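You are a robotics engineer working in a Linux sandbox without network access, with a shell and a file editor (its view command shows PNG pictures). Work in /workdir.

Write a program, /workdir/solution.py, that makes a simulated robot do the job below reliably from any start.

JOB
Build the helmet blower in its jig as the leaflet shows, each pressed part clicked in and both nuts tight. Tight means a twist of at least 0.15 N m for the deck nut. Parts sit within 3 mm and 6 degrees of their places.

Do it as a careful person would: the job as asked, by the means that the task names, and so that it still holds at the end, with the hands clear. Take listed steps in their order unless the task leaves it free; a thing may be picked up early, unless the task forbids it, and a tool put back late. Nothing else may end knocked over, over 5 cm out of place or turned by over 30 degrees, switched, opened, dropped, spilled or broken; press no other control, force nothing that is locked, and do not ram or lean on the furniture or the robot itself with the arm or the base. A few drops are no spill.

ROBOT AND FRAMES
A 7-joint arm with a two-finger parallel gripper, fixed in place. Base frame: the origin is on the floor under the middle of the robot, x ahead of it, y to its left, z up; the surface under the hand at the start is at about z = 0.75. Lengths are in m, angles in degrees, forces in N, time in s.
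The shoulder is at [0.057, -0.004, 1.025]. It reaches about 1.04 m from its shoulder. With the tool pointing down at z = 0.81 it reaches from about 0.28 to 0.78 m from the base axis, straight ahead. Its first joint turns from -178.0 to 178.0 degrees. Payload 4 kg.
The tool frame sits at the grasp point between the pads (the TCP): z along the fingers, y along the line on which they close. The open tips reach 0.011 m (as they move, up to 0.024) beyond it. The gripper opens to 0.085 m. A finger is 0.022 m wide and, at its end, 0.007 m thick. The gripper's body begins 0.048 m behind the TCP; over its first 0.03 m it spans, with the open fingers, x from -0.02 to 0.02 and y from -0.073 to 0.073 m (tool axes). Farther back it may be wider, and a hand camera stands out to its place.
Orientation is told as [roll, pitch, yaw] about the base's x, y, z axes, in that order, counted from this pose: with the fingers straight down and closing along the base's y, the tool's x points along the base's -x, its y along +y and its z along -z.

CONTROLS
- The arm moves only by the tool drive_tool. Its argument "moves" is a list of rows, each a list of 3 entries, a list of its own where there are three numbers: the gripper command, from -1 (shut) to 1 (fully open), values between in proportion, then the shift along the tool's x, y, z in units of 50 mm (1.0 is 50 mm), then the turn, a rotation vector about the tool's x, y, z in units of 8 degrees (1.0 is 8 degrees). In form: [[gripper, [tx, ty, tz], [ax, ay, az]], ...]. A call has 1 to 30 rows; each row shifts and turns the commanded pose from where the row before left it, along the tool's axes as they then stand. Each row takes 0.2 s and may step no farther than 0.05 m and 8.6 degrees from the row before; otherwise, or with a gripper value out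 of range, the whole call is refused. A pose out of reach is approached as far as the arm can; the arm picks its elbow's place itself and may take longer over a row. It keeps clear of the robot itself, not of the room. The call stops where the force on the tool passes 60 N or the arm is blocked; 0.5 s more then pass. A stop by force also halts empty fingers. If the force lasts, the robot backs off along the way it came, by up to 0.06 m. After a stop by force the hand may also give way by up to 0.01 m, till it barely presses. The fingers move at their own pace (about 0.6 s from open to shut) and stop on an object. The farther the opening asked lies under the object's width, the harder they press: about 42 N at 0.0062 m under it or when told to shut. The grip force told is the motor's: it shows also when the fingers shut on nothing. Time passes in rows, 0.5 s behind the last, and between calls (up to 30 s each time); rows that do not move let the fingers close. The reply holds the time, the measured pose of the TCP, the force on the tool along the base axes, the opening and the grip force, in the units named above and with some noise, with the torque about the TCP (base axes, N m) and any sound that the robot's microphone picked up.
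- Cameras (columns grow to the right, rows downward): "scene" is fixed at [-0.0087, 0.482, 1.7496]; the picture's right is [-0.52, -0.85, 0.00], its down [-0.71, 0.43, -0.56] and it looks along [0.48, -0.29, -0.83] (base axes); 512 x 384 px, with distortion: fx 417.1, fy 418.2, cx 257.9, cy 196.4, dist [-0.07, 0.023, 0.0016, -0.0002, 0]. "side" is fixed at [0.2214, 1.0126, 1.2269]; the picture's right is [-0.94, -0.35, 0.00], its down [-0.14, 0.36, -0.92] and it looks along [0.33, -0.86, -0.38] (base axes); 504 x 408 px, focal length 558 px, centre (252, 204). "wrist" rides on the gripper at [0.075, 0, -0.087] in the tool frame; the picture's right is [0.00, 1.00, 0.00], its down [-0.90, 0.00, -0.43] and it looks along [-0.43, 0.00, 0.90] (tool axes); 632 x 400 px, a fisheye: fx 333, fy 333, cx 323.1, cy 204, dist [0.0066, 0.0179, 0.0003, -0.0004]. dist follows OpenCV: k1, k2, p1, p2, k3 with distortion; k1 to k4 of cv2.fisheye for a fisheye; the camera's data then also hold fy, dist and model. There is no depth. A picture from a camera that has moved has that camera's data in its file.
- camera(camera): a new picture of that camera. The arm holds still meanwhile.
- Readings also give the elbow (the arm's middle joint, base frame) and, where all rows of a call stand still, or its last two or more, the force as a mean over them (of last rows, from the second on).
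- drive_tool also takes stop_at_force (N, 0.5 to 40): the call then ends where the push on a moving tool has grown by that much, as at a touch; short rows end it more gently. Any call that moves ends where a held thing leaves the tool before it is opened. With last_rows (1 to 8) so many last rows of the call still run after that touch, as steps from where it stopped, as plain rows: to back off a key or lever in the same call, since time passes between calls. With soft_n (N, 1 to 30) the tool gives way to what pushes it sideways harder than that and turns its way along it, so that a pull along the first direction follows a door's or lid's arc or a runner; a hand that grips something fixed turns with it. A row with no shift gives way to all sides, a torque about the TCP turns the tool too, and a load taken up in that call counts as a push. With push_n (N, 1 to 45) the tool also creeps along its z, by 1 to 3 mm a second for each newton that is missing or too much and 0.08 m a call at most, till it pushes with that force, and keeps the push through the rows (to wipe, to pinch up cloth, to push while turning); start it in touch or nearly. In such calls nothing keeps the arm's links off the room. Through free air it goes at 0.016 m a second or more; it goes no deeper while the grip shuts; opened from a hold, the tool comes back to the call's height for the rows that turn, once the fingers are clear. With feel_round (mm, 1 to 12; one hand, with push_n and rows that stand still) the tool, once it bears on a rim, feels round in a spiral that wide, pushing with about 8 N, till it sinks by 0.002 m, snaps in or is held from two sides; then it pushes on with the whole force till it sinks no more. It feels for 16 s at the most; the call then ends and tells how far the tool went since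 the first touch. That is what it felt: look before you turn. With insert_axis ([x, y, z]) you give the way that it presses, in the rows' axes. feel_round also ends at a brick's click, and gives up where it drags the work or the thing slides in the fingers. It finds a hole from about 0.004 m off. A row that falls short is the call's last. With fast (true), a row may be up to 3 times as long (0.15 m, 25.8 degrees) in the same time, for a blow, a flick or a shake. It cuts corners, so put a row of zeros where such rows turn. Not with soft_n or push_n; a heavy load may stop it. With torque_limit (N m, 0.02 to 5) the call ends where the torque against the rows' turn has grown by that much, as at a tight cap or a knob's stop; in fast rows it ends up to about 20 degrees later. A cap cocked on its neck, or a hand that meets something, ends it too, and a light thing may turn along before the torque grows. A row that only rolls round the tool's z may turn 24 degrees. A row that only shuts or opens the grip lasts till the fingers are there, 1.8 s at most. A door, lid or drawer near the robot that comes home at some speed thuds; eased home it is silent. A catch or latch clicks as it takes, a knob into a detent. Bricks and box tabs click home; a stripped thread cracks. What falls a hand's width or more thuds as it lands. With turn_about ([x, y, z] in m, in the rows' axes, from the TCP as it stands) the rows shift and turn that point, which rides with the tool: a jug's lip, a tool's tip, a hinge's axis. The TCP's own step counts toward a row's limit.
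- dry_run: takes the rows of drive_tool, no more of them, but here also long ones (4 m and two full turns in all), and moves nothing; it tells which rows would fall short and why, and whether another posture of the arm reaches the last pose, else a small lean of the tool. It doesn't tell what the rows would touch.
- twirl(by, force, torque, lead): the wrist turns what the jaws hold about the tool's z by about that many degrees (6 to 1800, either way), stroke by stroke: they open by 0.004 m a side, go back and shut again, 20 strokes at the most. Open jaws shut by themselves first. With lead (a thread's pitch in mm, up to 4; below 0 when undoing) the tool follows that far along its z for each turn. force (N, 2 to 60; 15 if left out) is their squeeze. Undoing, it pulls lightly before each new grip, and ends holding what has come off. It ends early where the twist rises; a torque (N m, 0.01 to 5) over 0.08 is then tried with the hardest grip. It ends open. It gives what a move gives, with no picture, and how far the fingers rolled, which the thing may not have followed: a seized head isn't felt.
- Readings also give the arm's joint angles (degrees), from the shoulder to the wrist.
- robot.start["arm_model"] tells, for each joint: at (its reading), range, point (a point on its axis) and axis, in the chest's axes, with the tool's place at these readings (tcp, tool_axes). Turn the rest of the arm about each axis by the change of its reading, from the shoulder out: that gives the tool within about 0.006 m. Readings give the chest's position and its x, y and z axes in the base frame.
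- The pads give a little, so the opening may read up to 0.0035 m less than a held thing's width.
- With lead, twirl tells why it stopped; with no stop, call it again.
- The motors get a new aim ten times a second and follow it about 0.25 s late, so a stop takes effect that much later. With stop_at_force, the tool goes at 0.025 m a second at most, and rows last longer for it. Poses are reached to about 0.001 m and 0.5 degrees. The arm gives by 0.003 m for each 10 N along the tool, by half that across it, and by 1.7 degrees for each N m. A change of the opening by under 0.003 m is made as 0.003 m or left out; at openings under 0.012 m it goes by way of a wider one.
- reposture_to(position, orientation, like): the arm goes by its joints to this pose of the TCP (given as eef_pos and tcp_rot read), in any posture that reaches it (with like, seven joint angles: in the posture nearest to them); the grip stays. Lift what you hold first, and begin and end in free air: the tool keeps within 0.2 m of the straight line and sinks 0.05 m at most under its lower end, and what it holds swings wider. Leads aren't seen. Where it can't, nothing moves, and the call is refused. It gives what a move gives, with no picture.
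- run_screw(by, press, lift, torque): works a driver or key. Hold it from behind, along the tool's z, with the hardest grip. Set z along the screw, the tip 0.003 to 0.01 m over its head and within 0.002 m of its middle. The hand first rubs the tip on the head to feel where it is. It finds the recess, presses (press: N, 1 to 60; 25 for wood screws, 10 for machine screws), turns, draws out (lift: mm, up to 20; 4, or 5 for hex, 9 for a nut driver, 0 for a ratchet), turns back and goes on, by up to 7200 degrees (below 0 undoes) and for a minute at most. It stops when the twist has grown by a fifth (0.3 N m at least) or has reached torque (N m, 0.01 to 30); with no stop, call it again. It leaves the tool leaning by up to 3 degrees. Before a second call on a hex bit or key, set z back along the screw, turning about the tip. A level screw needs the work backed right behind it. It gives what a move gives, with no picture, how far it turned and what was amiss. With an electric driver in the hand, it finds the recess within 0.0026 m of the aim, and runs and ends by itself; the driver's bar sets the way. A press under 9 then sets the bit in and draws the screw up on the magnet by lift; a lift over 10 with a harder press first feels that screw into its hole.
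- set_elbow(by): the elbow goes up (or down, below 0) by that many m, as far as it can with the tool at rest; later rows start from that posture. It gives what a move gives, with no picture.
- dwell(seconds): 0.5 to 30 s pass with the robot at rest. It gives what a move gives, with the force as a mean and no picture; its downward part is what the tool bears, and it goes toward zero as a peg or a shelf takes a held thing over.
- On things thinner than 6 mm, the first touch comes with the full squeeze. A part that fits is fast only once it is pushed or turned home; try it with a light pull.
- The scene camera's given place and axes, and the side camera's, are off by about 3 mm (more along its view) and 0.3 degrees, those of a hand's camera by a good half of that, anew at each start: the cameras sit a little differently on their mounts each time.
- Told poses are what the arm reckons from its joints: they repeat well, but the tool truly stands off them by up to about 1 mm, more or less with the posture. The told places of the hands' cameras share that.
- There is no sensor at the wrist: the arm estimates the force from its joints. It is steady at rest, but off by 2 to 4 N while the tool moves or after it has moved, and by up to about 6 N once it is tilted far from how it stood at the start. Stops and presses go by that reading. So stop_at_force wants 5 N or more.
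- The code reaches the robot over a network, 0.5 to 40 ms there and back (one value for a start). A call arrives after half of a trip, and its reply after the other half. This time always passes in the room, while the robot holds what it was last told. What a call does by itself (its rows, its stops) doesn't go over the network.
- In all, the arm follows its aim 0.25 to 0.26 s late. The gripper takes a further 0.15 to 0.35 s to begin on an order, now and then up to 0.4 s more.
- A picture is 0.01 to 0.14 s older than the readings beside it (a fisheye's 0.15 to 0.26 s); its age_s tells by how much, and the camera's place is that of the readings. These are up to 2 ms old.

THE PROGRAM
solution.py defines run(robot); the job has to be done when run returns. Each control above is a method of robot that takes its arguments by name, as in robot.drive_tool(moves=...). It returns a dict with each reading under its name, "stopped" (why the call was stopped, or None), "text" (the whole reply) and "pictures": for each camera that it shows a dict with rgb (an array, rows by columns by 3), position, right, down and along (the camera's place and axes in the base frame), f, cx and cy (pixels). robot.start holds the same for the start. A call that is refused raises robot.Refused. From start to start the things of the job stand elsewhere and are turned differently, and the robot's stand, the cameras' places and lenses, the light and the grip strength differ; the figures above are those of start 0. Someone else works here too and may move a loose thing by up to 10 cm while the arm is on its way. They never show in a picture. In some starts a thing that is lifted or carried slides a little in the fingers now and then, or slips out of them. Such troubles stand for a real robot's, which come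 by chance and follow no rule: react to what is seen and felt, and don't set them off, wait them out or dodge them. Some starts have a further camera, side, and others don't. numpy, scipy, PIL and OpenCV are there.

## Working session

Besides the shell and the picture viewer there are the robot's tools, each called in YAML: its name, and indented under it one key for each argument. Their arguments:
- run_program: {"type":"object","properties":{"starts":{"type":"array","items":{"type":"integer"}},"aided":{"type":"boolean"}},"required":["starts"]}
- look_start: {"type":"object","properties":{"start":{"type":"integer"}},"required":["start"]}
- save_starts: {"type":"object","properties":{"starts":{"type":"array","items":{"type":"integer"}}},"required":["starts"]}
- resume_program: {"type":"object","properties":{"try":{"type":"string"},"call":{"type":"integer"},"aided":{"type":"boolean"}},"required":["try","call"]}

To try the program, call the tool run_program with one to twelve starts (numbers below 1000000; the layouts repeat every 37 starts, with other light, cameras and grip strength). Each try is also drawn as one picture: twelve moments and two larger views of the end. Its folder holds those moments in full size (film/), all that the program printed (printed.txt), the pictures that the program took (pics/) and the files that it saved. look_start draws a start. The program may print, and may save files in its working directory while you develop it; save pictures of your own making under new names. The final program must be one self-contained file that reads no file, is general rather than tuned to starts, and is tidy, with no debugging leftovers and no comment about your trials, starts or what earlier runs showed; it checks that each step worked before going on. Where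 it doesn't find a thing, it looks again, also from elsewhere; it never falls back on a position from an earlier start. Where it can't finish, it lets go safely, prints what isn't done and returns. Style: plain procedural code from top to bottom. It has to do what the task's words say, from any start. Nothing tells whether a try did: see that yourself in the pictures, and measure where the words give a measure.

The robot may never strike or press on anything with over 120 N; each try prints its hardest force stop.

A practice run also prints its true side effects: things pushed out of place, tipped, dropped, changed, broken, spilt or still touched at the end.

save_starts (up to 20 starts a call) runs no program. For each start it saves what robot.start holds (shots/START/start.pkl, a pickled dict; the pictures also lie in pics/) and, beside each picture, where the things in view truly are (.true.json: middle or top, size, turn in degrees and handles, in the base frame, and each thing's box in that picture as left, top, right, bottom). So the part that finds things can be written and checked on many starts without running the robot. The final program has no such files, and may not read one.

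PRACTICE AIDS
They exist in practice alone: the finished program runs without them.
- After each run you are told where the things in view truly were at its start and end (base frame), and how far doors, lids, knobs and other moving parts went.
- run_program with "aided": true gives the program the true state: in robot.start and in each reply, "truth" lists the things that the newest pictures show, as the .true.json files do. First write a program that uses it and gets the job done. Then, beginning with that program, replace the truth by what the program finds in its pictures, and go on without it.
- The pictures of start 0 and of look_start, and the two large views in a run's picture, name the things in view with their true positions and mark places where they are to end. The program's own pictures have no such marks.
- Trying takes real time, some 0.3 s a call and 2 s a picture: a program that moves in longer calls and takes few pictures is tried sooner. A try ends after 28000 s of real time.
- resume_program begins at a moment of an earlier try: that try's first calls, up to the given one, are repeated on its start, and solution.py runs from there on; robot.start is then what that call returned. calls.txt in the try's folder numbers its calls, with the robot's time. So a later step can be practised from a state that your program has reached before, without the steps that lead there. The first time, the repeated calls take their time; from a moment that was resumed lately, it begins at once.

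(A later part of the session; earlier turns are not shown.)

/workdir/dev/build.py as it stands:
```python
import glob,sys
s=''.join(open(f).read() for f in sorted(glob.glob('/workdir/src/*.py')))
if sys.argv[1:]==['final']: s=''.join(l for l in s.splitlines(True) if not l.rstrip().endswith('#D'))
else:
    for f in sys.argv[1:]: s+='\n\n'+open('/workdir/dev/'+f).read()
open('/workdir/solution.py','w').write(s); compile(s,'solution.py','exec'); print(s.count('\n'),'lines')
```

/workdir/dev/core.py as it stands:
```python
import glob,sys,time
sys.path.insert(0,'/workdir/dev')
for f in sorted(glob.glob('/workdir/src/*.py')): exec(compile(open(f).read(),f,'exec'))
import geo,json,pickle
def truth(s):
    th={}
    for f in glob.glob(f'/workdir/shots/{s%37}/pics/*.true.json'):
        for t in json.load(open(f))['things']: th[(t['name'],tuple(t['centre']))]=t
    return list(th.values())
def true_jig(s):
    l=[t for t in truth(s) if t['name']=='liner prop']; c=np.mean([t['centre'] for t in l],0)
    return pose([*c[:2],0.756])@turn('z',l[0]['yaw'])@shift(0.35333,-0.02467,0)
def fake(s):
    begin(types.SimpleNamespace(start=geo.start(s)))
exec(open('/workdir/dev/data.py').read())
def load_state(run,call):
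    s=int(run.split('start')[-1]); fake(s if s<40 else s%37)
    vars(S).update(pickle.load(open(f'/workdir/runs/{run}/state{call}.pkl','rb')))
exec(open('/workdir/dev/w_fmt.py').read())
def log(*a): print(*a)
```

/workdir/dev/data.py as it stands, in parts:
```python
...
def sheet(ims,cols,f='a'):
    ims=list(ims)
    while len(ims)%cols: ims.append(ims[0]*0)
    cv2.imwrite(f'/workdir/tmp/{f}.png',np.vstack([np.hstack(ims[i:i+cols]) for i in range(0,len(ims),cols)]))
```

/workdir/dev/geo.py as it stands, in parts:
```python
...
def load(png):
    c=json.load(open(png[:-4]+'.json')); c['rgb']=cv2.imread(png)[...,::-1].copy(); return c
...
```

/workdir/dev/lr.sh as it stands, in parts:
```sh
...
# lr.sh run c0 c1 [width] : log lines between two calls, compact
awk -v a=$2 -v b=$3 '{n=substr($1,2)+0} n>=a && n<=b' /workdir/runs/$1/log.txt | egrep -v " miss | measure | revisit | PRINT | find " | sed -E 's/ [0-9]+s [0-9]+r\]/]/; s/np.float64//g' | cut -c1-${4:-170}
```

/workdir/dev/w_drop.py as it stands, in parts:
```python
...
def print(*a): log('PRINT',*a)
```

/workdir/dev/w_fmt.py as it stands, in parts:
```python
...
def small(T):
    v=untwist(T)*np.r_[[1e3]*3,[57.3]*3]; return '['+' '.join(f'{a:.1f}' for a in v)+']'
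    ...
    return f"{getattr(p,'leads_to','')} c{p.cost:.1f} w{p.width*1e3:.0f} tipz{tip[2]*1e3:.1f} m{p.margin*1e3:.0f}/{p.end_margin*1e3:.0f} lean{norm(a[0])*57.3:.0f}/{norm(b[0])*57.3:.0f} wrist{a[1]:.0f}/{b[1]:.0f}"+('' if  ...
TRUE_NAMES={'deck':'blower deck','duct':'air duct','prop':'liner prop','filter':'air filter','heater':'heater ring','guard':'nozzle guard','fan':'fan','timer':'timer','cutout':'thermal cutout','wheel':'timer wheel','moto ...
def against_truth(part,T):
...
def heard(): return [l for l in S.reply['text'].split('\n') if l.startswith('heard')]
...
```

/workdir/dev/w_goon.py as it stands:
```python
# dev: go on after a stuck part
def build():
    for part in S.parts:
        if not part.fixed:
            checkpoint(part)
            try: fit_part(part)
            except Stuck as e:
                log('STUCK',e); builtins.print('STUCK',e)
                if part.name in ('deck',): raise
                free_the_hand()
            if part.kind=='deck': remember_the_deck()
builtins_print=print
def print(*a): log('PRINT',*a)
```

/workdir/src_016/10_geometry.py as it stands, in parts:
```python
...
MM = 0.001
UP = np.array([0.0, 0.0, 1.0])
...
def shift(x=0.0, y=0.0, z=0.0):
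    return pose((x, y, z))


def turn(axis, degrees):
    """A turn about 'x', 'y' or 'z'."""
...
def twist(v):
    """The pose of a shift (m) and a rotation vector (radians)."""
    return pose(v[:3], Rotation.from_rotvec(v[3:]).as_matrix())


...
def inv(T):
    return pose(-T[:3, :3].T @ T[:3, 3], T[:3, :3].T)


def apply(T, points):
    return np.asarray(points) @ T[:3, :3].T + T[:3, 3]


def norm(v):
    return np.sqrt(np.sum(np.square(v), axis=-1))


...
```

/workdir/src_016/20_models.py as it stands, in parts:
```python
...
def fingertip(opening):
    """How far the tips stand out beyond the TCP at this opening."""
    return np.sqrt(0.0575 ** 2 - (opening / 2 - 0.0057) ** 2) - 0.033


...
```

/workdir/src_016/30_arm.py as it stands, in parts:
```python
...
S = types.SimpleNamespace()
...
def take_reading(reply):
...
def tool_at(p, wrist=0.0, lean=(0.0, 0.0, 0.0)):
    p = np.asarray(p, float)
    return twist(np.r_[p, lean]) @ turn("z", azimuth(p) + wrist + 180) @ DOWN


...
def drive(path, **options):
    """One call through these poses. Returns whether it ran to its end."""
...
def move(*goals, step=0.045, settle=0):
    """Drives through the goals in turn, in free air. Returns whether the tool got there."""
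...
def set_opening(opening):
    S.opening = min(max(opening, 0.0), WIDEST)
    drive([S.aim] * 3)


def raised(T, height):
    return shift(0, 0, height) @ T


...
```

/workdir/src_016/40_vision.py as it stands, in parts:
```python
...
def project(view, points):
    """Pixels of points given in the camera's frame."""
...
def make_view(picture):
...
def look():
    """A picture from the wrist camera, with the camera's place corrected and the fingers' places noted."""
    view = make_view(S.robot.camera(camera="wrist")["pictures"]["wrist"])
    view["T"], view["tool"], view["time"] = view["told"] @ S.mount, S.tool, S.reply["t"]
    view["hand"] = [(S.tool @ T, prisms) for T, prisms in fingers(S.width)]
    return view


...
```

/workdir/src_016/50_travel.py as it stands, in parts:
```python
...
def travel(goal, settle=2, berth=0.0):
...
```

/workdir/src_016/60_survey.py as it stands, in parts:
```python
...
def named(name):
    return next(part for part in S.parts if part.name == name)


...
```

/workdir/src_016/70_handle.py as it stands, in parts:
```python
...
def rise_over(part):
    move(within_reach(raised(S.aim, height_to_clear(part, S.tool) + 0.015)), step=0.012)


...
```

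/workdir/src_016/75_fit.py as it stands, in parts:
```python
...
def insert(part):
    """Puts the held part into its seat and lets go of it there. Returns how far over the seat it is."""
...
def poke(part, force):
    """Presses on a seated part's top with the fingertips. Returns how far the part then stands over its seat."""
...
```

```bash
cd /workdir; for d in runs/01[2456]_start*; do a=$(awk '/CHECKPOINT duct/{f=1} /CHECKPOINT guard/{f=0} f' $d/log.txt | egrep "inspect duct" | head -1 | grep -o "tilt[0-9]* yaw[-0-9.]*)$"); b=$(awk '/CHECKPOINT duct/{f=1} /CHECKPOINT guard/{f=0} f' $d/log.txt | egrep "pressed|poked" | tail -1 | sed -E 's/.*\] ((True|False).*)/\1/'); t=$(awk '/CHECKPOINT duct/{f=1} /CHECKPOINT guard/{f=0} f' $d/log.txt | grep -c TROUBLE); c=$(grep -c "guard is down" $d/log.txt); [ -n "$a$b" ] && echo "$d first:$a | $b | troubles $t | guard noclick $c"; done 2>/dev/null | cut -c1-200
```

```text
runs/012_start44 first:tilt90 yaw-21.0) | True True ['heard: snap'] T(0.2,0.6,0.9 z[0.818, 0.908] tilt0 yaw7.0) | troubles 0 | guard noclick 0
runs/012_start51 first:tilt0 yaw-90.0) | True True ['heard: snap'] T(2.6,-0.8,-0.1 z[0.818, 0.908] tilt0 yaw-45.0) | troubles 0 | guard noclick 0
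runs/012_start53 first:tilt0 yaw-90.0) | True True ['heard: snap'] T(1.1,-0.9,0.1 z[0.818, 0.908] tilt0 yaw-46.0) | troubles 0 | guard noclick 0
runs/012_start54 first:tilt0 yaw-135.0) | True True ['heard: snap'] T(0.4,1.2,-0.4 z[0.818, 0.908] tilt0 yaw-120.0) | troubles 0 | guard noclick 0
runs/012_start55 first:tilt0 yaw-90.0) | True True ['heard: snap'] T(-0.5,0.8,0.8 z[0.818, 0.908] tilt0 yaw-60.0) | troubles 0 | guard noclick 0
runs/012_start57 first:tilt0 yaw-90.0) | True True ['heard: snap'] T(-1.3,0.3,0.4 z[0.818, 0.908] tilt0 yaw-57.0) | troubles 0 | guard noclick 0
runs/012_start58 first:tilt0 yaw-135.0) | True True ['heard: snap'] T(-0.4,-1.4,0.4 z[0.818, 0.908] tilt0 yaw-120.0) | troubles 0 | guard noclick 0
runs/012_start60 first:tilt0 yaw-150.0) | True True ['heard: snap'] T(0.6,-0.7,0.2 z[0.818, 0.908] tilt0 yaw-120.0) | troubles 0 | guard noclick 0
runs/012_start61 first:tilt0 yaw-135.0) | True True ['heard: snap'] T(0.5,-1.7,1.8 z[0.818, 0.908] tilt0 yaw-120.0) | troubles 0 | guard noclick 0
runs/012_start62 first:tilt0 yaw-90.0) | True True ['heard: snap'] T(1.0,0.1,0.4 z[0.818, 0.908] tilt0 yaw-60.0) | troubles 0 | guard noclick 0
runs/012_start64 first:tilt0 yaw-90.0) | True True ['heard: snap'] T(2.1,0.3,0.8 z[0.818, 0.908] tilt0 yaw-61.0) | troubles 0 | guard noclick 0
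runs/012_start65 first:tilt0 yaw-90.0) | True True ['heard: snap'] T(1.1,0.6,-0.0 z[0.818, 0.908] tilt0 yaw-59.0) | troubles 0 | guard noclick 0
runs/014_start105 first:tilt0 yaw-135.0) | True True ['heard: snap'] T(0.9,-1.9,-0.0 z[0.818, 0.908] tilt0 yaw141.0) | troubles 1 | guard noclick 0
runs/014_start110 first:tilt0 yaw-93.0) |  | troubles 1 | guard noclick 0
runs/014_start86 first:tilt0 yaw-135.0) | True True ['heard: snap'] T(1.1,-1.2,0.3 z[0.818, 0.908] tilt180 yaw-19.0) | troubles 2 | guard noclick 1
runs/014_start91 first:tilt0 yaw-135.0) | True True ['heard: snap'] T(-1.3,2.3,0.4 z[0.818, 0.908] tilt180 yaw-91.0) | troubles 1 | guard noclick 0
runs/014_start92 first:tilt0 yaw-90.0) |  | troubles 0 | guard noclick 0
runs/015_start111 first:tilt0 yaw-90.0) | True True ['heard: snap'] T(-0.6,0.0,0.1 z[0.818, 0.908] tilt0 yaw-60.0) | troubles 0 | guard noclick 0
runs/015_start112 first:tilt0 yaw-135.0) | True True ['heard: snap'] T(1.1,-0.2,0.2 z[0.818, 0.908] tilt0 yaw-105.0) | troubles 0 | guard noclick 0
runs/015_start113 first:tilt0 yaw-135.0) | True True ['heard: snap'] T(-0.5,0.4,-0.0 z[0.818, 0.908] tilt0 yaw-105.0) | troubles 0 | guard noclick 0
runs/015_start114 first:tilt0 yaw-135.0) | True True ['heard: snap'] T(-0.8,-0.4,0.2 z[0.818, 0.908] tilt0 yaw-105.0) | troubles 0 | guard noclick 0
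runs/015_start115 first:tilt0 yaw-90.0) | True True ['heard: snap'] T(-0.1,-0.1,0.2 z[0.818, 0.908] tilt0 yaw-60.0) | troubles 0 | guard noclick 0
runs/015_start116 first:tilt0 yaw-135.0) | True True ['heard: snap'] T(1.0,0.3,0.1 z[0.818, 0.908] tilt0 yaw-135.0) | troubles 0 | guard noclick 0
runs/015_start117 first:tilt0 yaw-90.0) | True True ['heard: snap'] T(1.9,0.6,0.1 z[0.818, 0.908] tilt0 yaw-75.0) | troubles 0 | guard noclick 0
runs/015_start119 first:tilt0 yaw-135.0) | True True ['heard: snap'] T(1.0,-0.8,0.3 z[0.818, 0.908] tilt0 yaw-106.0) | troubles 0 | guard noclick 0
runs/015_start120 first:tilt0 yaw-135.0) | True True ['heard: snap'] T(1.3,-0.3,0.3 z[0.818, 0.908] tilt0 yaw-120.0) | troubles 0 | guard noclick 0
runs/015_start121 first: | True True ['heard: snap']  | troubles 0 | guard noclick 0
runs/015_start122 first:tilt90 yaw101.0) | True True ['heard: snap'] T(0.7,-0.4,0.2 z[0.818, 0.908] tilt0 yaw119.0) | troubles 0 | guard noclick 0
runs/015_start123 first:tilt0 yaw-135.0) | True True ['heard: snap'] T(-0.6,-0.3,0.2 z[0.818, 0.908] tilt0 yaw-120.0) | troubles 0 | guard noclick 0
runs/016_start124 first:tilt0 yaw-135.0) | True True ['heard: snap'] T(-0.4,-0.3,0.3 z[0.818, 0.908] tilt0 yaw-120.0) | troubles 0 | guard noclick 0
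runs/016_start126 first:tilt90 yaw174.0) | True True ['heard: snap'] T(0.5,-0.3,0.2 z[0.818, 0.908] tilt180 yaw0.0) | troubles 1 | guard noclick 1
runs/016_start130 first:tilt0 yaw-135.0) | True True ['heard: snap'] T(0.7,-1.6,0.1 z[0.818, 0.908] tilt0 yaw-105.0) | troubles 0 | guard noclick 0
runs/016_start133 first:tilt0 yaw-135.0) | True True ['heard: snap'] T(-1.0,-0.7,0.2 z[0.818, 0.908] tilt0 yaw-106.0) | troubles 0 | guard noclick 0
runs/016_start137 first:tilt0 yaw-135.0) | True True ['heard: snap'] T(0.7,-0.7,0.4 z[0.818, 0.908] tilt0 yaw-105.0) | troubles 0 | guard noclick 0
runs/016_start140 first:tilt90 yaw22.0) | True True ['heard: snap'] T(0.9,0.2,0.3 z[0.818, 0.908] tilt180 yaw-132.0) | troubles 0 | guard noclick 1
runs/016_start141 first:tilt0 yaw-135.0) | True True ['heard: snap'] T(-0.2,-0.3,0.0 z[0.818, 0.908] tilt0 yaw-105.0) | troubles 0 | guard noclick 0
runs/016_start142 first:tilt0 yaw-135.0) | True True ['heard: snap'] T(0.9,0.1,0.4 z[0.818, 0.908] tilt0 yaw-120.0) | troubles 0 | guard noclick 0
runs/016_start143 first:tilt0 yaw-135.0) | True True ['heard: snap'] T(-1.4,0.9,0.2 z[0.818, 0.908] tilt0 yaw-120.0) | troubles 0 | guard noclick 0
runs/016_start144 first:tilt0 yaw-135.0) | True True ['heard: snap'] T(1.0,-0.9,0.0 z[0.818, 0.908] tilt0 yaw-105.0) | troubles 0 | guard noclick 0
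runs/016_start145 first:tilt0 yaw-135.0) | True True ['heard: snap'] T(-0.9,1.8,0.1 z[0.818, 0.908] tilt0 yaw-105.0) | troubles 0 | guard noclick 0
runs/016_start146 first:tilt0 yaw-90.0) | True True ['heard: snap'] T(2.0,0.0,0.3 z[0.818, 0.908] tilt0 yaw-61.0) | troubles 0 | guard noclick 0
```

```bash
cd /workdir; awk '/CHECKPOINT duct/{f=1} /CHECKPOINT prop 1/{f=0} f' runs/014_start91/log.txt | egrep -v " miss | measure | revisit | find " | sed -E 's/ [0-9]+s [0-9]+r\]/]/; s/np.float64//g' | cut -c1-200; echo; awk '/CHECKPOINT duct/{f=1} /CHECKPOINT guard/{f=0} f' runs/016_start140/log.txt | egrep -v " miss | measure | revisit | find " | sed -E 's/ [0-9]+s [0-9]+r\]/]/; s/np.float64//g' | cut -c1-200; cat dev/pics.py dev/crop.py
```

```text
[309] CHECKPOINT duct peakMB 241
[314] inspect duct 0.54 (320.1,41.9,0.8 yaw-0.0 tilt0.4) moved [-0.3 0.4 -0.2 0.2 -0.2 0.0] T(1.6,0.7,1.0 z[0.756, 0.846] tilt0 yaw-135.0)
[314] plan duct seat c0.7 w57 tipz50.0 m5/5 lean11/11 wrist5/-3
[316] hover 0.68 [0.3 -0.3 -0.0 -0.0 -0.0 -0.1] T(1.2,0.7,1.0 z[0.756, 0.846] tilt0 yaw-135.0)
[319] grip 56.9 of 57.0 43.3 [-0.1 -0.6 0.3 0.1 0.1 -0.1]
[321] DROP duct at (266.3,23.3,195.1 yaw62.2 tilt168.7) end (176.9,14.3,194.8 yaw66.3 tilt169.0) None ['heard: thud']
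[322] PRINT Trying again: dropped on purpose
[322] TROUBLE dropped on purpose None
[337] fallen duct 0.47 ('(367.4,170.5,22.3 yaw-153.6 tilt90.3)', 'T(0.3,0.6,-1.7 z[0.739, 0.82] tilt90 yaw-19.0)')
[346] inspect duct 0.47 (366.6,171.3,23.6 yaw-153.4 tilt89.6) moved [-1.3 -1.1 0.4 -0.3 -0.7 -0.0] T(1.2,0.7,0.2 z[0.739, 0.82] tilt90 yaw-19.0)
[346] plan duct bench c2.9 w57 tipz34.6 m5/5 lean42/48 wrist-32/-74 to(300.0,-230.0,-6.0 yaw145.1 tilt0.0)
[348] hover 0.5 [0.0 0.0 0.6 -0.4 -0.0 0.0] T(1.1,1.3,0.2 z[0.739, 0.82] tilt90 yaw-19.0)
[351] grip 55.2 of 57.0 34.0 [-0.0 -0.1 -0.1 -0.0 0.1 -0.1]
[354] put 1.3 [-2.0, -0.2, 0.1] True T(0.1,0.4,0.3 z[0.75, 0.84] tilt180 yaw-125.0)
[361] inspect duct 0.75 (299.5,-230.2,-6.0 yaw145.1 tilt0.0) moved [0.2 0.4 0.0 0.0 0.0 0.0] 
[361] plan duct seat c0.6 w57 tipz60.0 m5/5 lean0/0 wrist0/-3
[363] hover 0.73 [0.1 0.2 0.0 0.0 0.0 0.0] 
[366] grip 56.9 of 57.0 43.5 [0.7 -0.0 -0.6 0.0 -0.1 -0.1]
[371] host 0.66 [1.4 -0.3 0.0 -0.0 -0.0 -0.1]
[372] lined [0.2 -0.2 -0.0 -0.0 -0.1 0.0] T(-0.1,1.2,0.7 z[0.838, 0.929] tilt180 yaw-91.0)
[373] entered 15.1 of 15.0 [0.2 -0.4 -15.1 -0.0 -0.1 0.0] [-1.1, 1.7, 1.4] False T(-0.9,1.3,0.4 z[0.833, 0.923] tilt180 yaw-91.0)
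[374] leaned 15.0 [-0.8, 2.5, 7.1] False
[376] felt 1.3 [-2.0 1.6 -1.2 0.1 -0.1 0.0] ['chest axes: [[1.0, 0.0, 0.0], [0.0, 1.0, 0.0], [0.0, 0.0, 1.0]]', 'stopped in row 2: it sank and bears again, or is held from two sides; the commanded pos
[377] pressed 0 1.1 [-1.2 1.2 -1.1 -0.0 0.2 0.1] [-2.6, 2.4, 13.5] False T(-0.9,1.5,0.4 z[0.819, 0.909] tilt180 yaw-91.0)
[383] poked 28 0.3 [0.5 -0.2 -0.3 0.0 0.6 -0.0] [-1.5, 2.1, 4.4] True True ['heard: snap'] T(-1.3,2.3,0.4 z[0.818, 0.908] tilt180 yaw-91.0)
[384] CHECKPOINT guard peakMB 241
[390] inspect guard 0.53 (412.2,42.0,0.0 yaw-5.4 tilt0.0) moved [7.1 0.4 -0.2 -0.7 -0.7 -6.3] T(0.4,0.4,0.5 z[0.756, 0.792] tilt0 yaw-140.0)
[390] plan guard seat c3.8 w57 tipz14.2 m5/5 lean22/22 wrist5/-3
[392] hover 0.6 [-0.7 -0.0 0.0 -0.0 -0.0 -0.1] T(1.0,0.9,0.5 z[0.756, 0.792] tilt0 yaw-140.0)
[395] grip 56.9 of 56.6 43.1 [0.2 -0.6 0.4 0.1 -0.1 -0.1]
[397] DROP guard at (-1.4,-5.1,217.5 yaw75.0 tilt158.1) end (-1.2,-4.4,198.5 yaw74.8 tilt158.0) None []
[398] PRINT Trying again: dropped on purpose
[398] TROUBLE dropped on purpose None
[413] fallen guard 0.52 ('(124.6,126.4,21.7 yaw-78.0 tilt89.6)', 'T(0.5,2.4,-0.9 z[0.738, 0.819] tilt90 yaw57.0)')
[423] inspect guard 0.46 (125.2,127.2,22.3 yaw-78.3 tilt90.0) moved [-0.6 0.7 -0.6 0.3 0.4 1.2] T(0.7,1.6,-0.4 z[0.738, 0.819] tilt90 yaw57.0)
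[423] MISSED fan 0.3 (202.3,-42.1,0.2 yaw46.8 tilt0.3) T(0.8,0.1,0.2 z[0.756, 0.778] tilt0 yaw117.0)
[428] inspect fan 0.56 (202.3,-42.1,0.0 yaw46.6 tilt0.0) moved [0.0 -0.0 -0.2 -0.3 0.1 -0.3] T(0.9,0.1,0.1 z[0.756, 0.778] tilt0 yaw117.0)
[428] plan guard topple c3.0 w57 tipz8.1 m5/5 lean28/22 wrist32/-1 to(64.9,-159.4,9.8 yaw-111.5 tilt40.0)
[430] hover 0.42 [0.0 0.4 0.1 0.1 -0.0 0.0] T(0.5,1.3,-0.4 z[0.738, 0.819] tilt90 yaw57.0)
[432] PRINT Trying again: the fingers met something on the way down to the guard
[432] TROUBLE the fingers met something on the way down to the guard stopped in row 6: the force on the tool changed by as much as was asked; the commanded pose now lies on the row's line, as far alon
[444] inspect guard 0.48 (125.2,127.1,22.3 yaw-78.2 tilt90.0) moved [-0.0 -0.3 0.1 -0.0 0.0 -0.4] T(0.6,1.6,-0.4 z[0.738, 0.819] tilt90 yaw57.0)
[444] plan guard topple c3.0 w57 tipz8.1 m5/5 lean28/22 wrist32/-1 to(64.9,-159.4,9.8 yaw-112.1 tilt40.0)
[446] hover 0.45 [0.0 0.5 0.0 0.1 -0.0 0.0] T(0.3,1.3,-0.4 z[0.738, 0.819] tilt90 yaw57.0)
[448] PRINT Trying again: the fingers met something on the way down to the guard
[448] TROUBLE the fingers met something on the way down to the guard stopped in row 7: the force on the tool changed by as much as was asked; the commanded pose now lies on the row's line, as far alon
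[460] inspect guard 0.48 (125.1,127.2,22.3 yaw-78.3 tilt90.0) moved [-0.0 -0.5 -0.2 0.1 -0.0 0.5] T(0.7,1.6,-0.4 z[0.738, 0.819] tilt90 yaw57.0)
[460] plan guard topple c3.0 w57 tipz8.1 m5/5 lean28/22 wrist32/-1 to(64.9,-159.4,9.8 yaw-111.4 tilt40.0)
[462] hover 0.45 [0.0 0.7 0.1 0.6 -0.0 0.0] T(0.4,1.2,-0.4 z[0.738, 0.819] tilt90 yaw57.0)
[464] PRINT Trying again: the fingers met something on the way down to the guard
[464] TROUBLE the fingers met something on the way down to the guard stopped in row 7: the force on the tool changed by as much as was asked; the commanded pose now lies on the row's line, as far alon
[476] inspect guard 0.48 (125.1,127.2,22.3 yaw-78.1 tilt90.0) moved [-0.0 -0.5 -0.0 -0.2 0.0 -0.1] T(0.7,1.6,-0.4 z[0.738, 0.819] tilt90 yaw57.0)
[476] plan guard topple c3.0 w57 tipz8.1 m5/5 lean28/22 wrist32/-1 to(64.9,-159.4,9.8 yaw-111.6 tilt40.0)
[478] hover 0.43 [0.0 0.1 -0.2 0.3 -0.0 0.0] T(0.8,1.5,-0.4 z[0.738, 0.819] tilt90 yaw57.0)
[481] grip 55.2 of 56.6 34.9 [0.1 0.3 0.3 0.3 -0.1 -0.2]
[484] put -0.1 [-0.6, 2.1, 0.4] True T(0.5,0.2,1.2 z[0.74, 0.819] tilt40 yaw-17.0)
[506] inspect guard 0.54 (69.0,-152.7,-6.0 yaw21.7 tilt0.0) moved [0.5 -0.2 -0.0 -0.8 -0.1 -0.5] T(0.3,0.6,0.6 z[0.75, 0.786] tilt0 yaw-23.0)
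[506] plan guard seat c2.2 w57 tipz10.8 m5/5 lean0/0 wrist1/-3
[508] hover 0.56 [-0.1 -0.0 0.0 -0.0 0.0 0.5] T(0.4,0.7,0.6 z[0.75, 0.786] tilt0 yaw-23.0)
[511] grip 55.2 of 56.6 39.0 [0.2 0.0 0.3 -0.1 -0.1 0.1]
[516] host 0.74 [-1.3 1.5 -0.0 0.0 0.0 0.0]
[517] lined [0.1 0.6 -0.0 -0.0 0.1 -0.1] T(-0.6,0.7,0.0 z[0.913, 0.95] tilt0 yaw-15.0)
[518] entered 7.9 of 7.7 [-0.3 -0.1 -7.9 -0.0 0.1 -0.1] [-0.9, 1.5, 0.7] False T(-0.2,0.3,0.8 z[0.908, 0.945] tilt0 yaw-15.0)
[519] leaned 7.8 [-1.5, 2.4, 6.4] False
[521] felt 1.1 [0.2 2.6 -1.1 0.4 0.3 -0.1] ['heard: pop', 'stopped in row 2: it sank and bears again, or is held from two sides; the commanded pose is now the measured one'] False T(-0.2,0.6,0.0 z[0.9
[522] pressed 0 0.7 [1.0 2.3 -0.7 0.4 0.4 -0.1] [-2.1, 3.7, 13.1] False T(-0.5,1.0,0.6 z[0.901, 0.938] tilt0 yaw-15.0)
[528] poked 28 -0.2 [1.4 -0.3 0.2 0.1 0.9 -0.1] [0.0, 1.6, 3.6] True True ['heard: snap'] T(-1.7,-0.1,0.9 z[0.9, 0.936] tilt0 yaw-15.0)

[647] CHECKPOINT duct peakMB 240
[652] inspect duct 0.66 (307.3,-10.0,28.4 yaw66.7 tilt90.0) moved [2.2 0.1 0.2 -0.0 -0.0 -0.0] T(0.6,0.4,-0.4 z[0.754, 0.815] tilt90 yaw22.0)
[652] plan duct bench c2.4 w57 tipz34.6 m5/5 lean42/48 wrist13/-68 to(180.0,-170.0,-6.0 yaw-105.1 tilt0.0)
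[654] hover 0.55 [-0.2 0.0 0.1 0.0 0.1 0.0] T(0.6,0.5,-0.4 z[0.754, 0.815] tilt90 yaw22.0)
[657] grip 56.8 of 57.0 29.7 [0.6 -0.4 -0.3 0.1 0.0 -0.1]
[660] put 1.3 [-2.0, -0.8, 1.0] True T(-0.3,-0.7,0.2 z[0.75, 0.841] tilt179 yaw-146.0)
[667] inspect duct 0.77 (178.6,-170.2,-6.0 yaw-105.1 tilt0.0) moved [0.6 -1.3 0.0 -0.0 0.0 0.0] T(0.5,0.5,0.2 z[0.75, 0.84] tilt180 yaw-146.0)
[667] plan duct seat c0.6 w57 tipz60.0 m5/5 lean0/0 wrist6/-3
[669] hover 0.76 [0.1 -0.0 0.0 -0.0 0.0 0.0] T(0.5,0.6,0.2 z[0.75, 0.84] tilt180 yaw-146.0)
[672] grip 55.6 of 57.0 29.2 [-0.1 -0.5 -0.1 -0.0 0.2 0.1]
[677] host 0.76 [-1.0 -1.1 -0.0 -0.0 -0.0 -0.2] 0.49
[678] lined [-0.2 -0.4 -0.0 0.2 -0.2 -0.2] T(-0.7,0.5,0.9 z[0.838, 0.929] tilt180 yaw-132.0)
[679] entered 15.2 of 15.0 [-0.2 -0.4 -15.2 -0.0 -0.1 -0.2] [-1.1, 0.1, 3.5] False T(0.2,0.5,0.4 z[0.833, 0.923] tilt180 yaw-132.0)
[681] leaned 15.1 [-1.5, -0.3, 3.4] False
[682] felt 1.8 [0.8 -0.8 -1.7 -0.6 -0.6 0.0] ['chest axes: [[1.0, 0.0, 0.0], [0.0, 1.0, 0.0], [0.0, 0.0, 1.0]]', 'stopped in row 2: it sank and bears again, or is held from two sides; the commanded po
[683] pressed 0 1.2 [1.6 -0.6 -1.1 -0.6 -0.4 0.0] [-4.0, 3.5, 16.3] False T(-0.1,1.0,0.4 z[0.819, 0.91] tilt179 yaw-132.0)
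[689] poked 28 -1.1 [0.8 0.5 1.1 0.1 0.1 -0.1] [-0.9, -1.0, 0.6] True True ['heard: snap'] T(0.9,0.2,0.3 z[0.818, 0.908] tilt180 yaw-132.0)
# pics.py run cols scale call... : wrist pictures by call number
import sys,glob,pickle,cv2,numpy as np
d='/workdir/runs/'+sys.argv[1]; cols=int(sys.argv[2]); sc=float(sys.argv[3])
L=pickle.load(open(d+'/looks.pkl','rb')); fs=sorted(glob.glob(d+'/pics/*wrist.png'))[-len(L):]; calls=np.array([l['call'] for l in L]); ims=[]
for c in sys.argv[4:]:
    k=int(np.abs(calls-int(c)).argmin()); im=cv2.resize((255*(cv2.imread(fs[k])/255.)**0.75).astype(np.uint8),None,fx=sc,fy=sc,interpolation=cv2.INTER_AREA)
    cv2.putText(im,str(calls[k]),(4,16),0,0.6,(0,255,255),2); ims.append(im)
while len(ims)%cols: ims.append(ims[0]*0)
cv2.imwrite('/workdir/tmp/a.png',np.vstack([np.hstack(ims[i:i+cols]) for i in range(0,len(ims),cols)]))
# crop.py name kind run... : crops round the true part in the close looks
import sys; sys.path.insert(0,'/workdir/dev')
from core import *
name=sys.argv[1]; maxfar=float(sys.argv[2]); per=int(sys.argv[3]); ims=[]
for run in sys.argv[4:]:
    d=f'/workdir/runs/{run}'; looks=pickle.load(open(d+'/looks.pkl','rb')); fs=sorted(glob.glob(d+'/pics/*wrist.png'))[-len(looks):]
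    got=[]
    for f,l in zip(fs,looks):
        ts=[t for t in l['truth'] if t['name']==name]
        if not ts: continue
        v=geo.load(f); 
        for t in ts:
            far=norm(np.array(t['centre'])-v['position'])
            if far<maxfar: got.append((f,v,t,far,l))
    for f,v,t,far,l in [got[int(i)] for i in np.linspace(0,len(got)-1,per)]:
        v=make_view(v); c=project(v,apply(inv(v['T']),t['centre'])); half=int(max(t['size'])*333/far*0.8)
        o=np.round(c-half); im=cv2.warpAffine(v['rgb'][...,::-1].copy(),np.array([[1,0,-o[0]],[0,1,-o[1]]]),(2*half,2*half))
        im=cv2.resize((255*(im/255.)**0.7).astype(np.uint8),(220,220),interpolation=cv2.INTER_CUBIC)
        cv2.putText(im,f"{run[-2:]} c{l['call']} t{t['tilt']} y{t['yaw']:.0f}",(2,12),0,0.45,(0,255,255),1); ims.append(im)
sheet(ims,per)
```

```bash
cd /workdir; cat > dev/t15.py <<'E'
import sys; sys.path.insert(0,'/workdir/dev')
from core import *
ims=[]
for run,calls in [('016_start140',(649,651,664,666)),('016_start126',(530,598,600)),('016_start141',(555,557))]:
    d=f'/workdir/runs/{run}'; looks=pickle.load(open(d+'/looks.pkl','rb')); fs=sorted(glob.glob(d+'/pics/*wrist.png'))[-len(looks):]
    log=open(d+'/log.txt').read().splitlines()
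    cs=[int(l[1:].split()[0]) for l in log if 'inspect duct' in l]
    for c in cs[:2]:
        ks=[k for k,l in enumerate(looks) if l['call']<=c][-2:]
        for k in ks:
            f,l=fs[k],looks[k]; t=[t for t in l['truth'] if t['name']=='air duct'][0]
            v=make_view(geo.load(f)); far=norm(np.array(t['centre'])-v['position'])
            p=project(v,apply(inv(v['T']),t['centre'])); half=int(0.09*333/far*0.8)
            o=np.round(p-half); im=cv2.warpAffine(v['rgb'][...,::-1].copy(),np.array([[1,0,-o[0]],[0,1,-o[1]]]),(2*half,2*half))
            im=cv2.resize((255*(im/255.)**0.8).astype(np.uint8),(400,400),interpolation=cv2.INTER_CUBIC)
            cv2.putText(im,f"{run[-3:]} c{l['call']} t{t['tilt']} y{t['yaw']:.0f}",(2,16),0,0.55,(0,255,255),1); ims.append(im)
            if len(ims)==1: print(t)
sheet(ims,4)
E
timeout 200 python3 dev/t15.py; grep -n "def sheet" -A6 dev/core.py
```

```text
{'name': 'air duct', 'centre': [0.176, -0.748, 0.785], 'size': [0.057, 0.057, 0.09], 'yaw': 22.0, 'tilt': 90, 'foot_top_z': [0.754, 0.815]}
```

View /workdir/tmp/a.png

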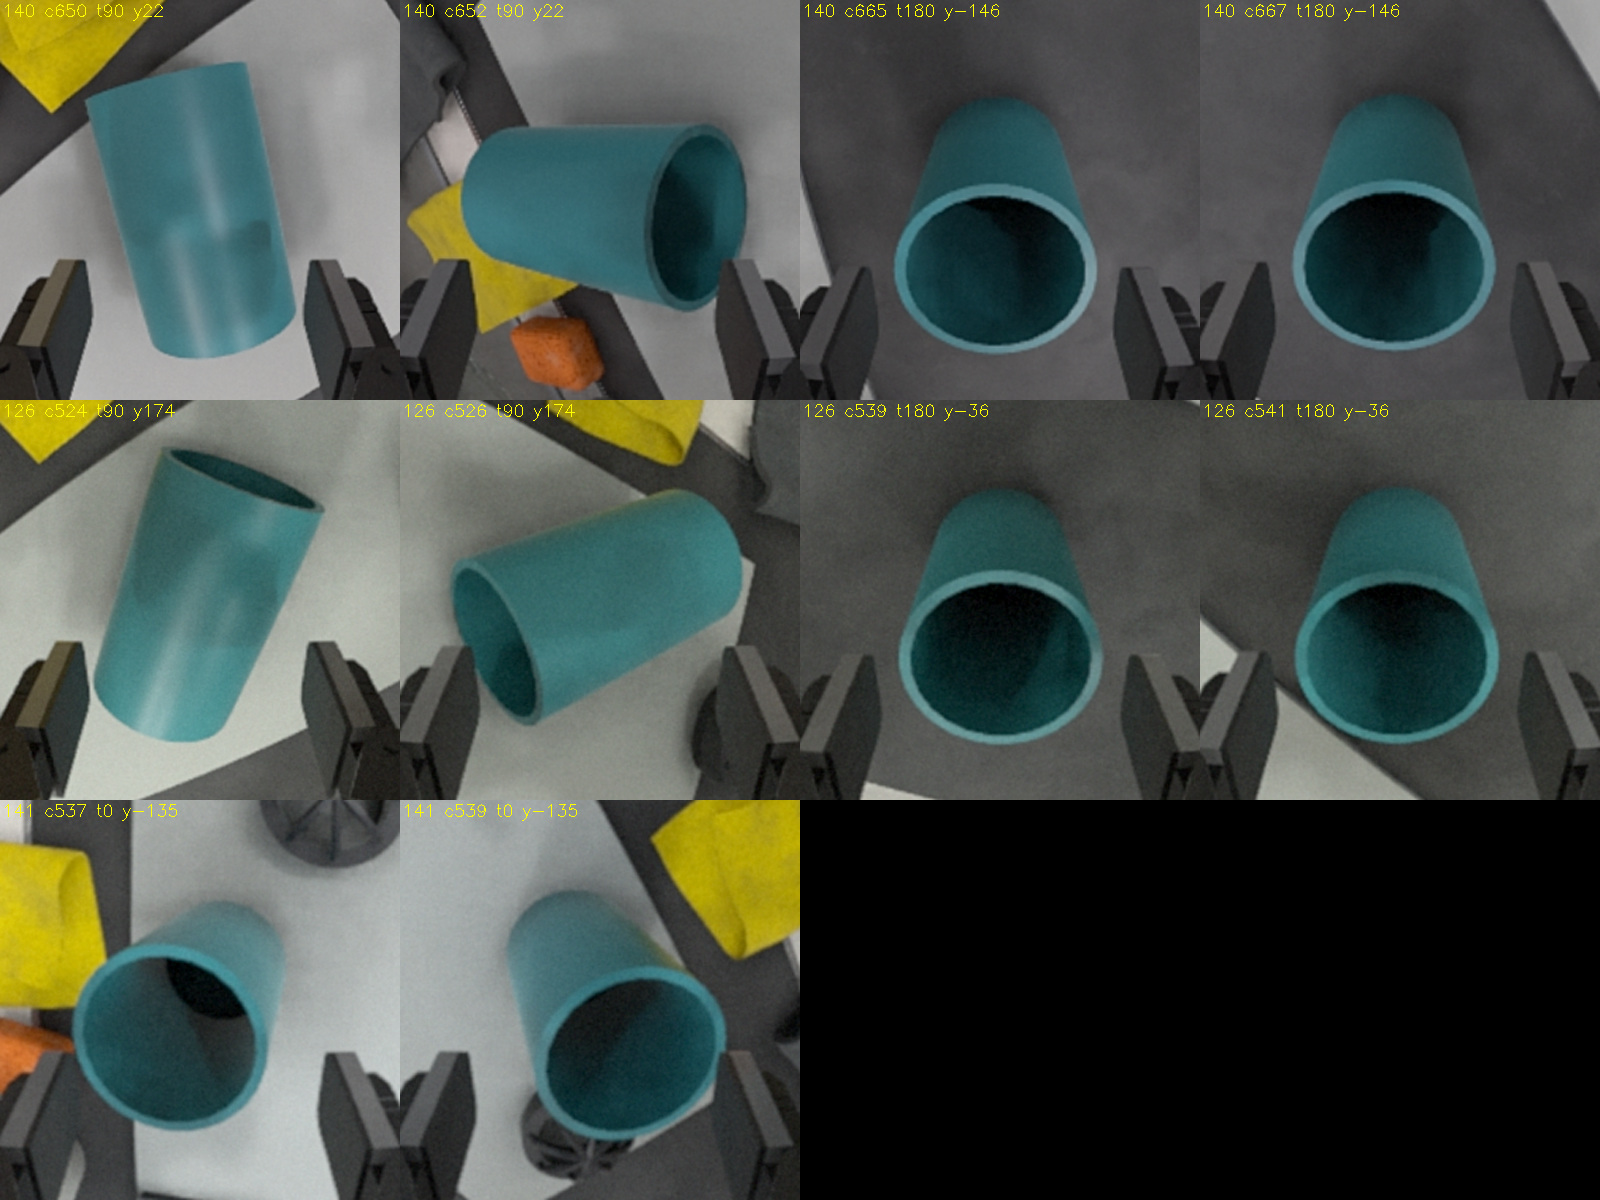

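```bash
cd /workdir
cat dev/x_press.py | head -40; cat dev/core.py; ls runs/016_start140; grep -n "pop" runs/01[2456]*/calls_full.txt | cut -c1-420
```

```text
# experiment: force-depth profiles
RESUME=('009_start11',160)
def heard(r): return [l for l in r['text'].split('\n') if l.startswith('heard')]
def profile(part,goal,top,most=36,stp=0.0015):
    h=top
    while h>-0.013:
        h-=stp
        move(raised(goal,h),settle=2)
        S.aim=raised(goal,h) if not S.reply['stopped'] else S.aim
        r=S.reply
        log('  h',round(h*1e3,1),small(inv(goal)@S.tool),r['ft_force'],r['wrist_torque'],heard(r),round(S.width*1e3,1),against_truth(part,S.tool@S.hold))
        if r['ft_force'][2]>most or (heard(r) and r['ft_force'][2]>0 and h<-0.002): break
def rawmove(goal,n=1,settle=2,**o):
    d=inv(S.aim)@goal; v=untwist(d)/n
    r=take_reading(S.robot.drive_tool(moves=[row(twist(v))]*n+[row()]*settle,**o)); S.aim=goal if not r['stopped'] else S.tool
    return r
def profile(part,goal,top,most=36,stp=0.0015,low=-0.013):
    h=top; got=False
    while h>low:
        h-=stp
        r=rawmove(raised(goal,h)); got=got or bool(heard(r))
        log('  h',round(h*1e3,1),small(inv(goal)@S.tool),r['ft_force'],r['wrist_torque'],heard(r),round(S.width*1e3,1),against_truth(part,S.tool@S.hold))
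        if r['ft_force'][2]>most or (got and h<-0.002): break
        if r['ft_force'][2]>9 and S.tool[2,3]-goal[2,3]>part.depth-0.003 and part.kind!='deck':
            r=stay(2,push_n=10,feel_round=3,insert_axis=(-S.tool[2,:3]).tolist()); got=got or bool(heard(r))
            log('  feel',small(inv(goal)@S.tool),r['text'].split('\n')[-3:],against_truth(part,S.tool@S.hold))
            goal=shift(*(S.tool[:2,3]-goal[:2,3]))@goal; h=S.tool[2,3]-goal[2,3]-0.002
    rawmove(S.tool)
def press_in(part, plan):
    goal = line_up(part, plan)
    profile(part,goal,part.depth+0.002,most=14 if part.kind=='deck' else 36)
    look()
    let_go(plan.width, plan.end_margin)
    part.T, part.fixed = plan.P, True
def roll(by,sink,**o):
    n=int(np.ceil(abs(by)/23.5))
    r=take_reading(S.robot.drive_tool(moves=[row(turn('z',by/n))]*n,**o))
    S.aim=S.tool if r['stopped'] else S.aim@turn('z',by)
    return r
def screw_on(part, plan):
import glob,sys,time
sys.path.insert(0,'/workdir/dev')
for f in sorted(glob.glob('/workdir/src/*.py')): exec(compile(open(f).read(),f,'exec'))
import geo,json,pickle
def truth(s):
    th={}
    for f in glob.glob(f'/workdir/shots/{s%37}/pics/*.true.json'):
        for t in json.load(open(f))['things']: th[(t['name'],tuple(t['centre']))]=t
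    return list(th.values())
def true_jig(s):
    l=[t for t in truth(s) if t['name']=='liner prop']; c=np.mean([t['centre'] for t in l],0)
    return pose([*c[:2],0.756])@turn('z',l[0]['yaw'])@shift(0.35333,-0.02467,0)
def fake(s):
    begin(types.SimpleNamespace(start=geo.start(s)))
exec(open('/workdir/dev/data.py').read())
def load_state(run,call):
    s=int(run.split('start')[-1]); fake(s if s<40 else s%37)
    vars(S).update(pickle.load(open(f'/workdir/runs/{run}/state{call}.pkl','rb')))
exec(open('/workdir/dev/w_fmt.py').read())
def log(*a): print(*a)
calls.txt
calls_full.txt
film
film.png
log.txt
looks.pkl
pics
printed.txt
solution.py
state124.pkl
state145.pkl
state189.pkl
state232.pkl
state369.pkl
state40.pkl
state403.pkl
state501.pkl
state598.pkl
state626.pkl
state647.pkl
state690.pkl
state737.pkl
state764.pkl
state791.pkl
state816.pkl
state96.pkl
runs/012_start44/calls_full.txt:730:730 drive_tool {'moves': 2, 'push_n': 8, 'feel_round': 2.5, 'insert_axis': [-0.0, -0.0, 1.0]} 1404.4 [0.451, -0.352, 0.9339] [-0.9, -0.1, 134.9] [1.0, -1.7, 0.9] [0.42, 0.24, -0.01] 0.0569 25.7 [-30.4, 35.3, 21.0, 79.9, -13.9, 67.4, 8.2] | mean force: [1.1, -0.22, 8.24] ; the tool went since the first touch: [-0.0029, 0.0027, -0.0052] ; heard: pop ; stopped in row 2: it sank and be
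runs/014_start105/calls_full.txt:685:685 drive_tool {'moves': 22} 1390.2 [0.4662, -0.4102, 0.9461] [0.2, -0.1, 135.2] [2.0, -1.0, 0.9] [-0.04, 0.48, -0.18] 0.0096 0.0 [-62.3, 46.0, -37.2, 64.3, 26.6, 77.8, -16.5] | heard: pop, thud ; stopped in row 20: the held thing left the tool; the commanded pose is now the measured one
runs/014_start91/calls_full.txt:521:521 drive_tool {'moves': 2, 'push_n': 8, 'feel_round': 2.5, 'insert_axis': [-0.0, -0.0, 1.0]} 1078.3 [0.3798, -0.4965, 0.9322] [-0.4, 0.2, 120.0] [-0.5, 1.7, 0.8] [-0.15, -0.04, -0.28] 0.0552 38.4 [-53.9, 43.2, 7.7, 63.5, -5.9, 73.4, 1.2] | mean force: [-0.84, 2.0, 6.86] ; the tool went since the first touch: [-0.0023, -0.0019, -0.0068] ; heard: pop ; stopped in row 2: it sank and 
runs/015_start120/calls_full.txt:525:525 drive_tool {'moves': 2, 'push_n': 8, 'feel_round': 2.5, 'insert_axis': [-0.19594614424251766, 0.0017114945795770886, 0.9806131649854566]} 954.0 [0.3811, -0.4232, 0.9328] [-0.6, 11.2, 120.2] [-1.3, 0.2, 1.2] [0.0, -0.08, 0.0] 0.0553 33.8 [-49.3, 28.3, 4.8, 92.1, -2.1, 48.5, -5.3] | mean force: [-2.28, 1.58, 7.21] ; the tool went since the first touch: [-0.0024, -0.0003, -0.005]
runs/016_start142/calls_full.txt:706:706 drive_tool {'moves': 2, 'push_n': 8, 'feel_round': 2.5, 'insert_axis': [-0.19080899537654483, 0.00513976442847025, 0.9816137275451142]} 1356.8 [0.3814, -0.4248, 0.9335] [-0.7, 11.1, 119.8] [1.1, 1.8, 2.0] [-0.2, 0.18, -0.29] 0.0552 32.8 [-37.4, 29.4, 23.1, 92.1, -14.6, 50.2, 5.0] | mean force: [0.19, 1.55, 8.15] ; the tool went since the first touch: [-0.0009, -0.0025, -0.0053
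```

```bash
cd /workdir; cat > dev/x_pull.py <<'E'
# experiment: take a clicked duct off
RESUME=('016_start140',690)
def tr(name):
    t=S.robot.truth; t=t['things'] if isinstance(t,dict) else t
    return [(x['centre'],x['tilt'],x['foot_top_z']) for x in t if x['name']==name]
def show(tag,g): log(tag,small(inv(g)@S.tool),S.reply['ft_force'],S.reply['wrist_torque'],heard(),S.width,tr('air duct'),tr('blower deck'))
def _run(robot):
    vars(S).update(pickle.load(open('/workdir/runs/%s/state%d.pkl'%RESUME,'rb'))); S.robot=robot; S.earlier=[]
    take_reading(robot.start)
    part=named('duct')
    def grip():
        g=tool_at(part.T[:3,3]+(0.06+fingertip(0.057))*UP,0)
        S.opening=0.067; travel(raised(g,0.05)); look(); move(g,step=0.01,settle=2); set_opening(0.048); show('gripped',g); return g
    g=grip()
    for h in (1,2,3,4,5,6,8):
        drive([raised(g,h*MM)]*3); show(f'pull {h}',g)
        if heard(): break
    drive([g]*4); show('back',g)
    set_opening(0.067); rise_over(part); S.clicked=False; poke(part,28)
    g=grip()
    foot=part.T[:3,3]
    for a in (1,2,3,4,5):
        piv=foot+0.028*g[:3,0]
        R=twist(np.r_[piv,np.radians(a)*np.cross(UP,g[:3,0])])@shift(*-piv)
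        drive([R@g]*3); show(f'rock {a}',g)
        if heard(): break
    drive([g]*4); show('back',g)
    set_opening(0.067); rise_over(part); S.clicked=False; poke(part,28)
    g=grip()
    for a in (2,4,6,9,12,16):
        drive([g@turn('z',a)]*3); show(f'twist {a}',g)
        if heard(): break
    for h in (1,2,3,4,6,8,12,20):
        drive([raised(g@turn('z',a),h*MM)]*3); show(f'pull {h}',g)
E
python3 dev/build.py w_fmt.py w_log.py w_goon.py x_pull.py; sed -n 686,692p runs/016_start140/calls.txt | cut -c1-150
```

```text
2180 lines
686 1288.2 s drive_tool
687 1289.7 s drive_tool
688 1290.9 s drive_tool
689 1295.9 s drive_tool
690 1297.0 s drive_tool
691 1298.5 s drive_tool
692 1302.2 s drive_tool
```

resume_program:
  try: "016_start140"
  call: 690
  aided: true

```text
start 140: the program ran to its end; ended at 1385 s after 57 calls; force stops 0; side effects: none; picture: runs/017_start140/film.png
truly, at the start (base frame, m): air filter middle [0.214, -0.708, 0.78], turned -134.0 degrees; air filter middle [0.284, -0.652, 0.78], turned -135.0 degrees; blower deck middle [0.463, -0.278, 0.785], turned 100.0 degrees; heater ring middle [0.235, -0.663, 0.771], turned 129.0 degrees; fan motor middle [0.489, -0.557, 0.765], turned -120.0 degrees; fan middle [0.236, -0.565, 0.767], turned -62.0 degrees; thermal cutout middle [0.193, -0.631, 0.763], turned -141.0 degrees; timer middle [0.098, -0.683, 0.766], turned -141.0 degrees; deck nut middle [0.566, -0.381, 0.762], turned 16.0 degrees; deck nut middle [0.52, -0.45, 0.762], turned -1.0 degrees; air duct middle [0.173, -0.749, 0.784], turned 60.0 degrees; nozzle guard middle [0.057, -0.812, 0.772], turned -25.0 degrees; timer wheel middle [0.047, -0.698, 0.757], turned -166.0 degrees; liner prop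 middle [0.626, -0.265, 0.798], turned -135.0 degrees; liner prop middle [0.661, -0.3, 0.798], turned -135.0 degrees; liner prop middle [0.665, -0.226, 0.798], turned -135.0 degrees
truly, at the end (base frame, m): air filter middle [0.434, -0.446, 0.784], turned -135.0 degrees; air filter middle [0.334, -0.547, 0.784], turned -135.0 degrees; blower deck middle [0.384, -0.498, 0.803], turned -135.0 degrees; heater ring middle [0.385, -0.501, 0.842], turned 138.0 degrees; fan motor middle [0.384, -0.496, 0.781], turned -161.0 degrees; fan middle [0.384, -0.497, 0.802], turned -53.0 degrees; thermal cutout middle [0.374, -0.444, 0.774], turned 45.0 degrees; timer middle [0.332, -0.487, 0.795], turned -134.0 degrees; deck nut middle [0.383, -0.541, 0.828], turned -99.0 degrees; deck nut middle [0.421, -0.46, 0.824], turned -71.0 degrees; air duct middle [0.39, -0.516, 0.87], turned -116.0 degrees; nozzle guard middle [0.057, -0.812, 0.772], turned -25.0 degrees; timer wheel middle [0.248, -0.385, 0.757], turned -117.0 degrees; liner prop middle [0.626, -0.265, 0.798], turned -135.0 degrees; liner prop middle [0.661, -0.3, 0.798], turned -135.0 degrees; liner prop middle [0.665, -0.226, 0.798], turned -135.0 degrees
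```

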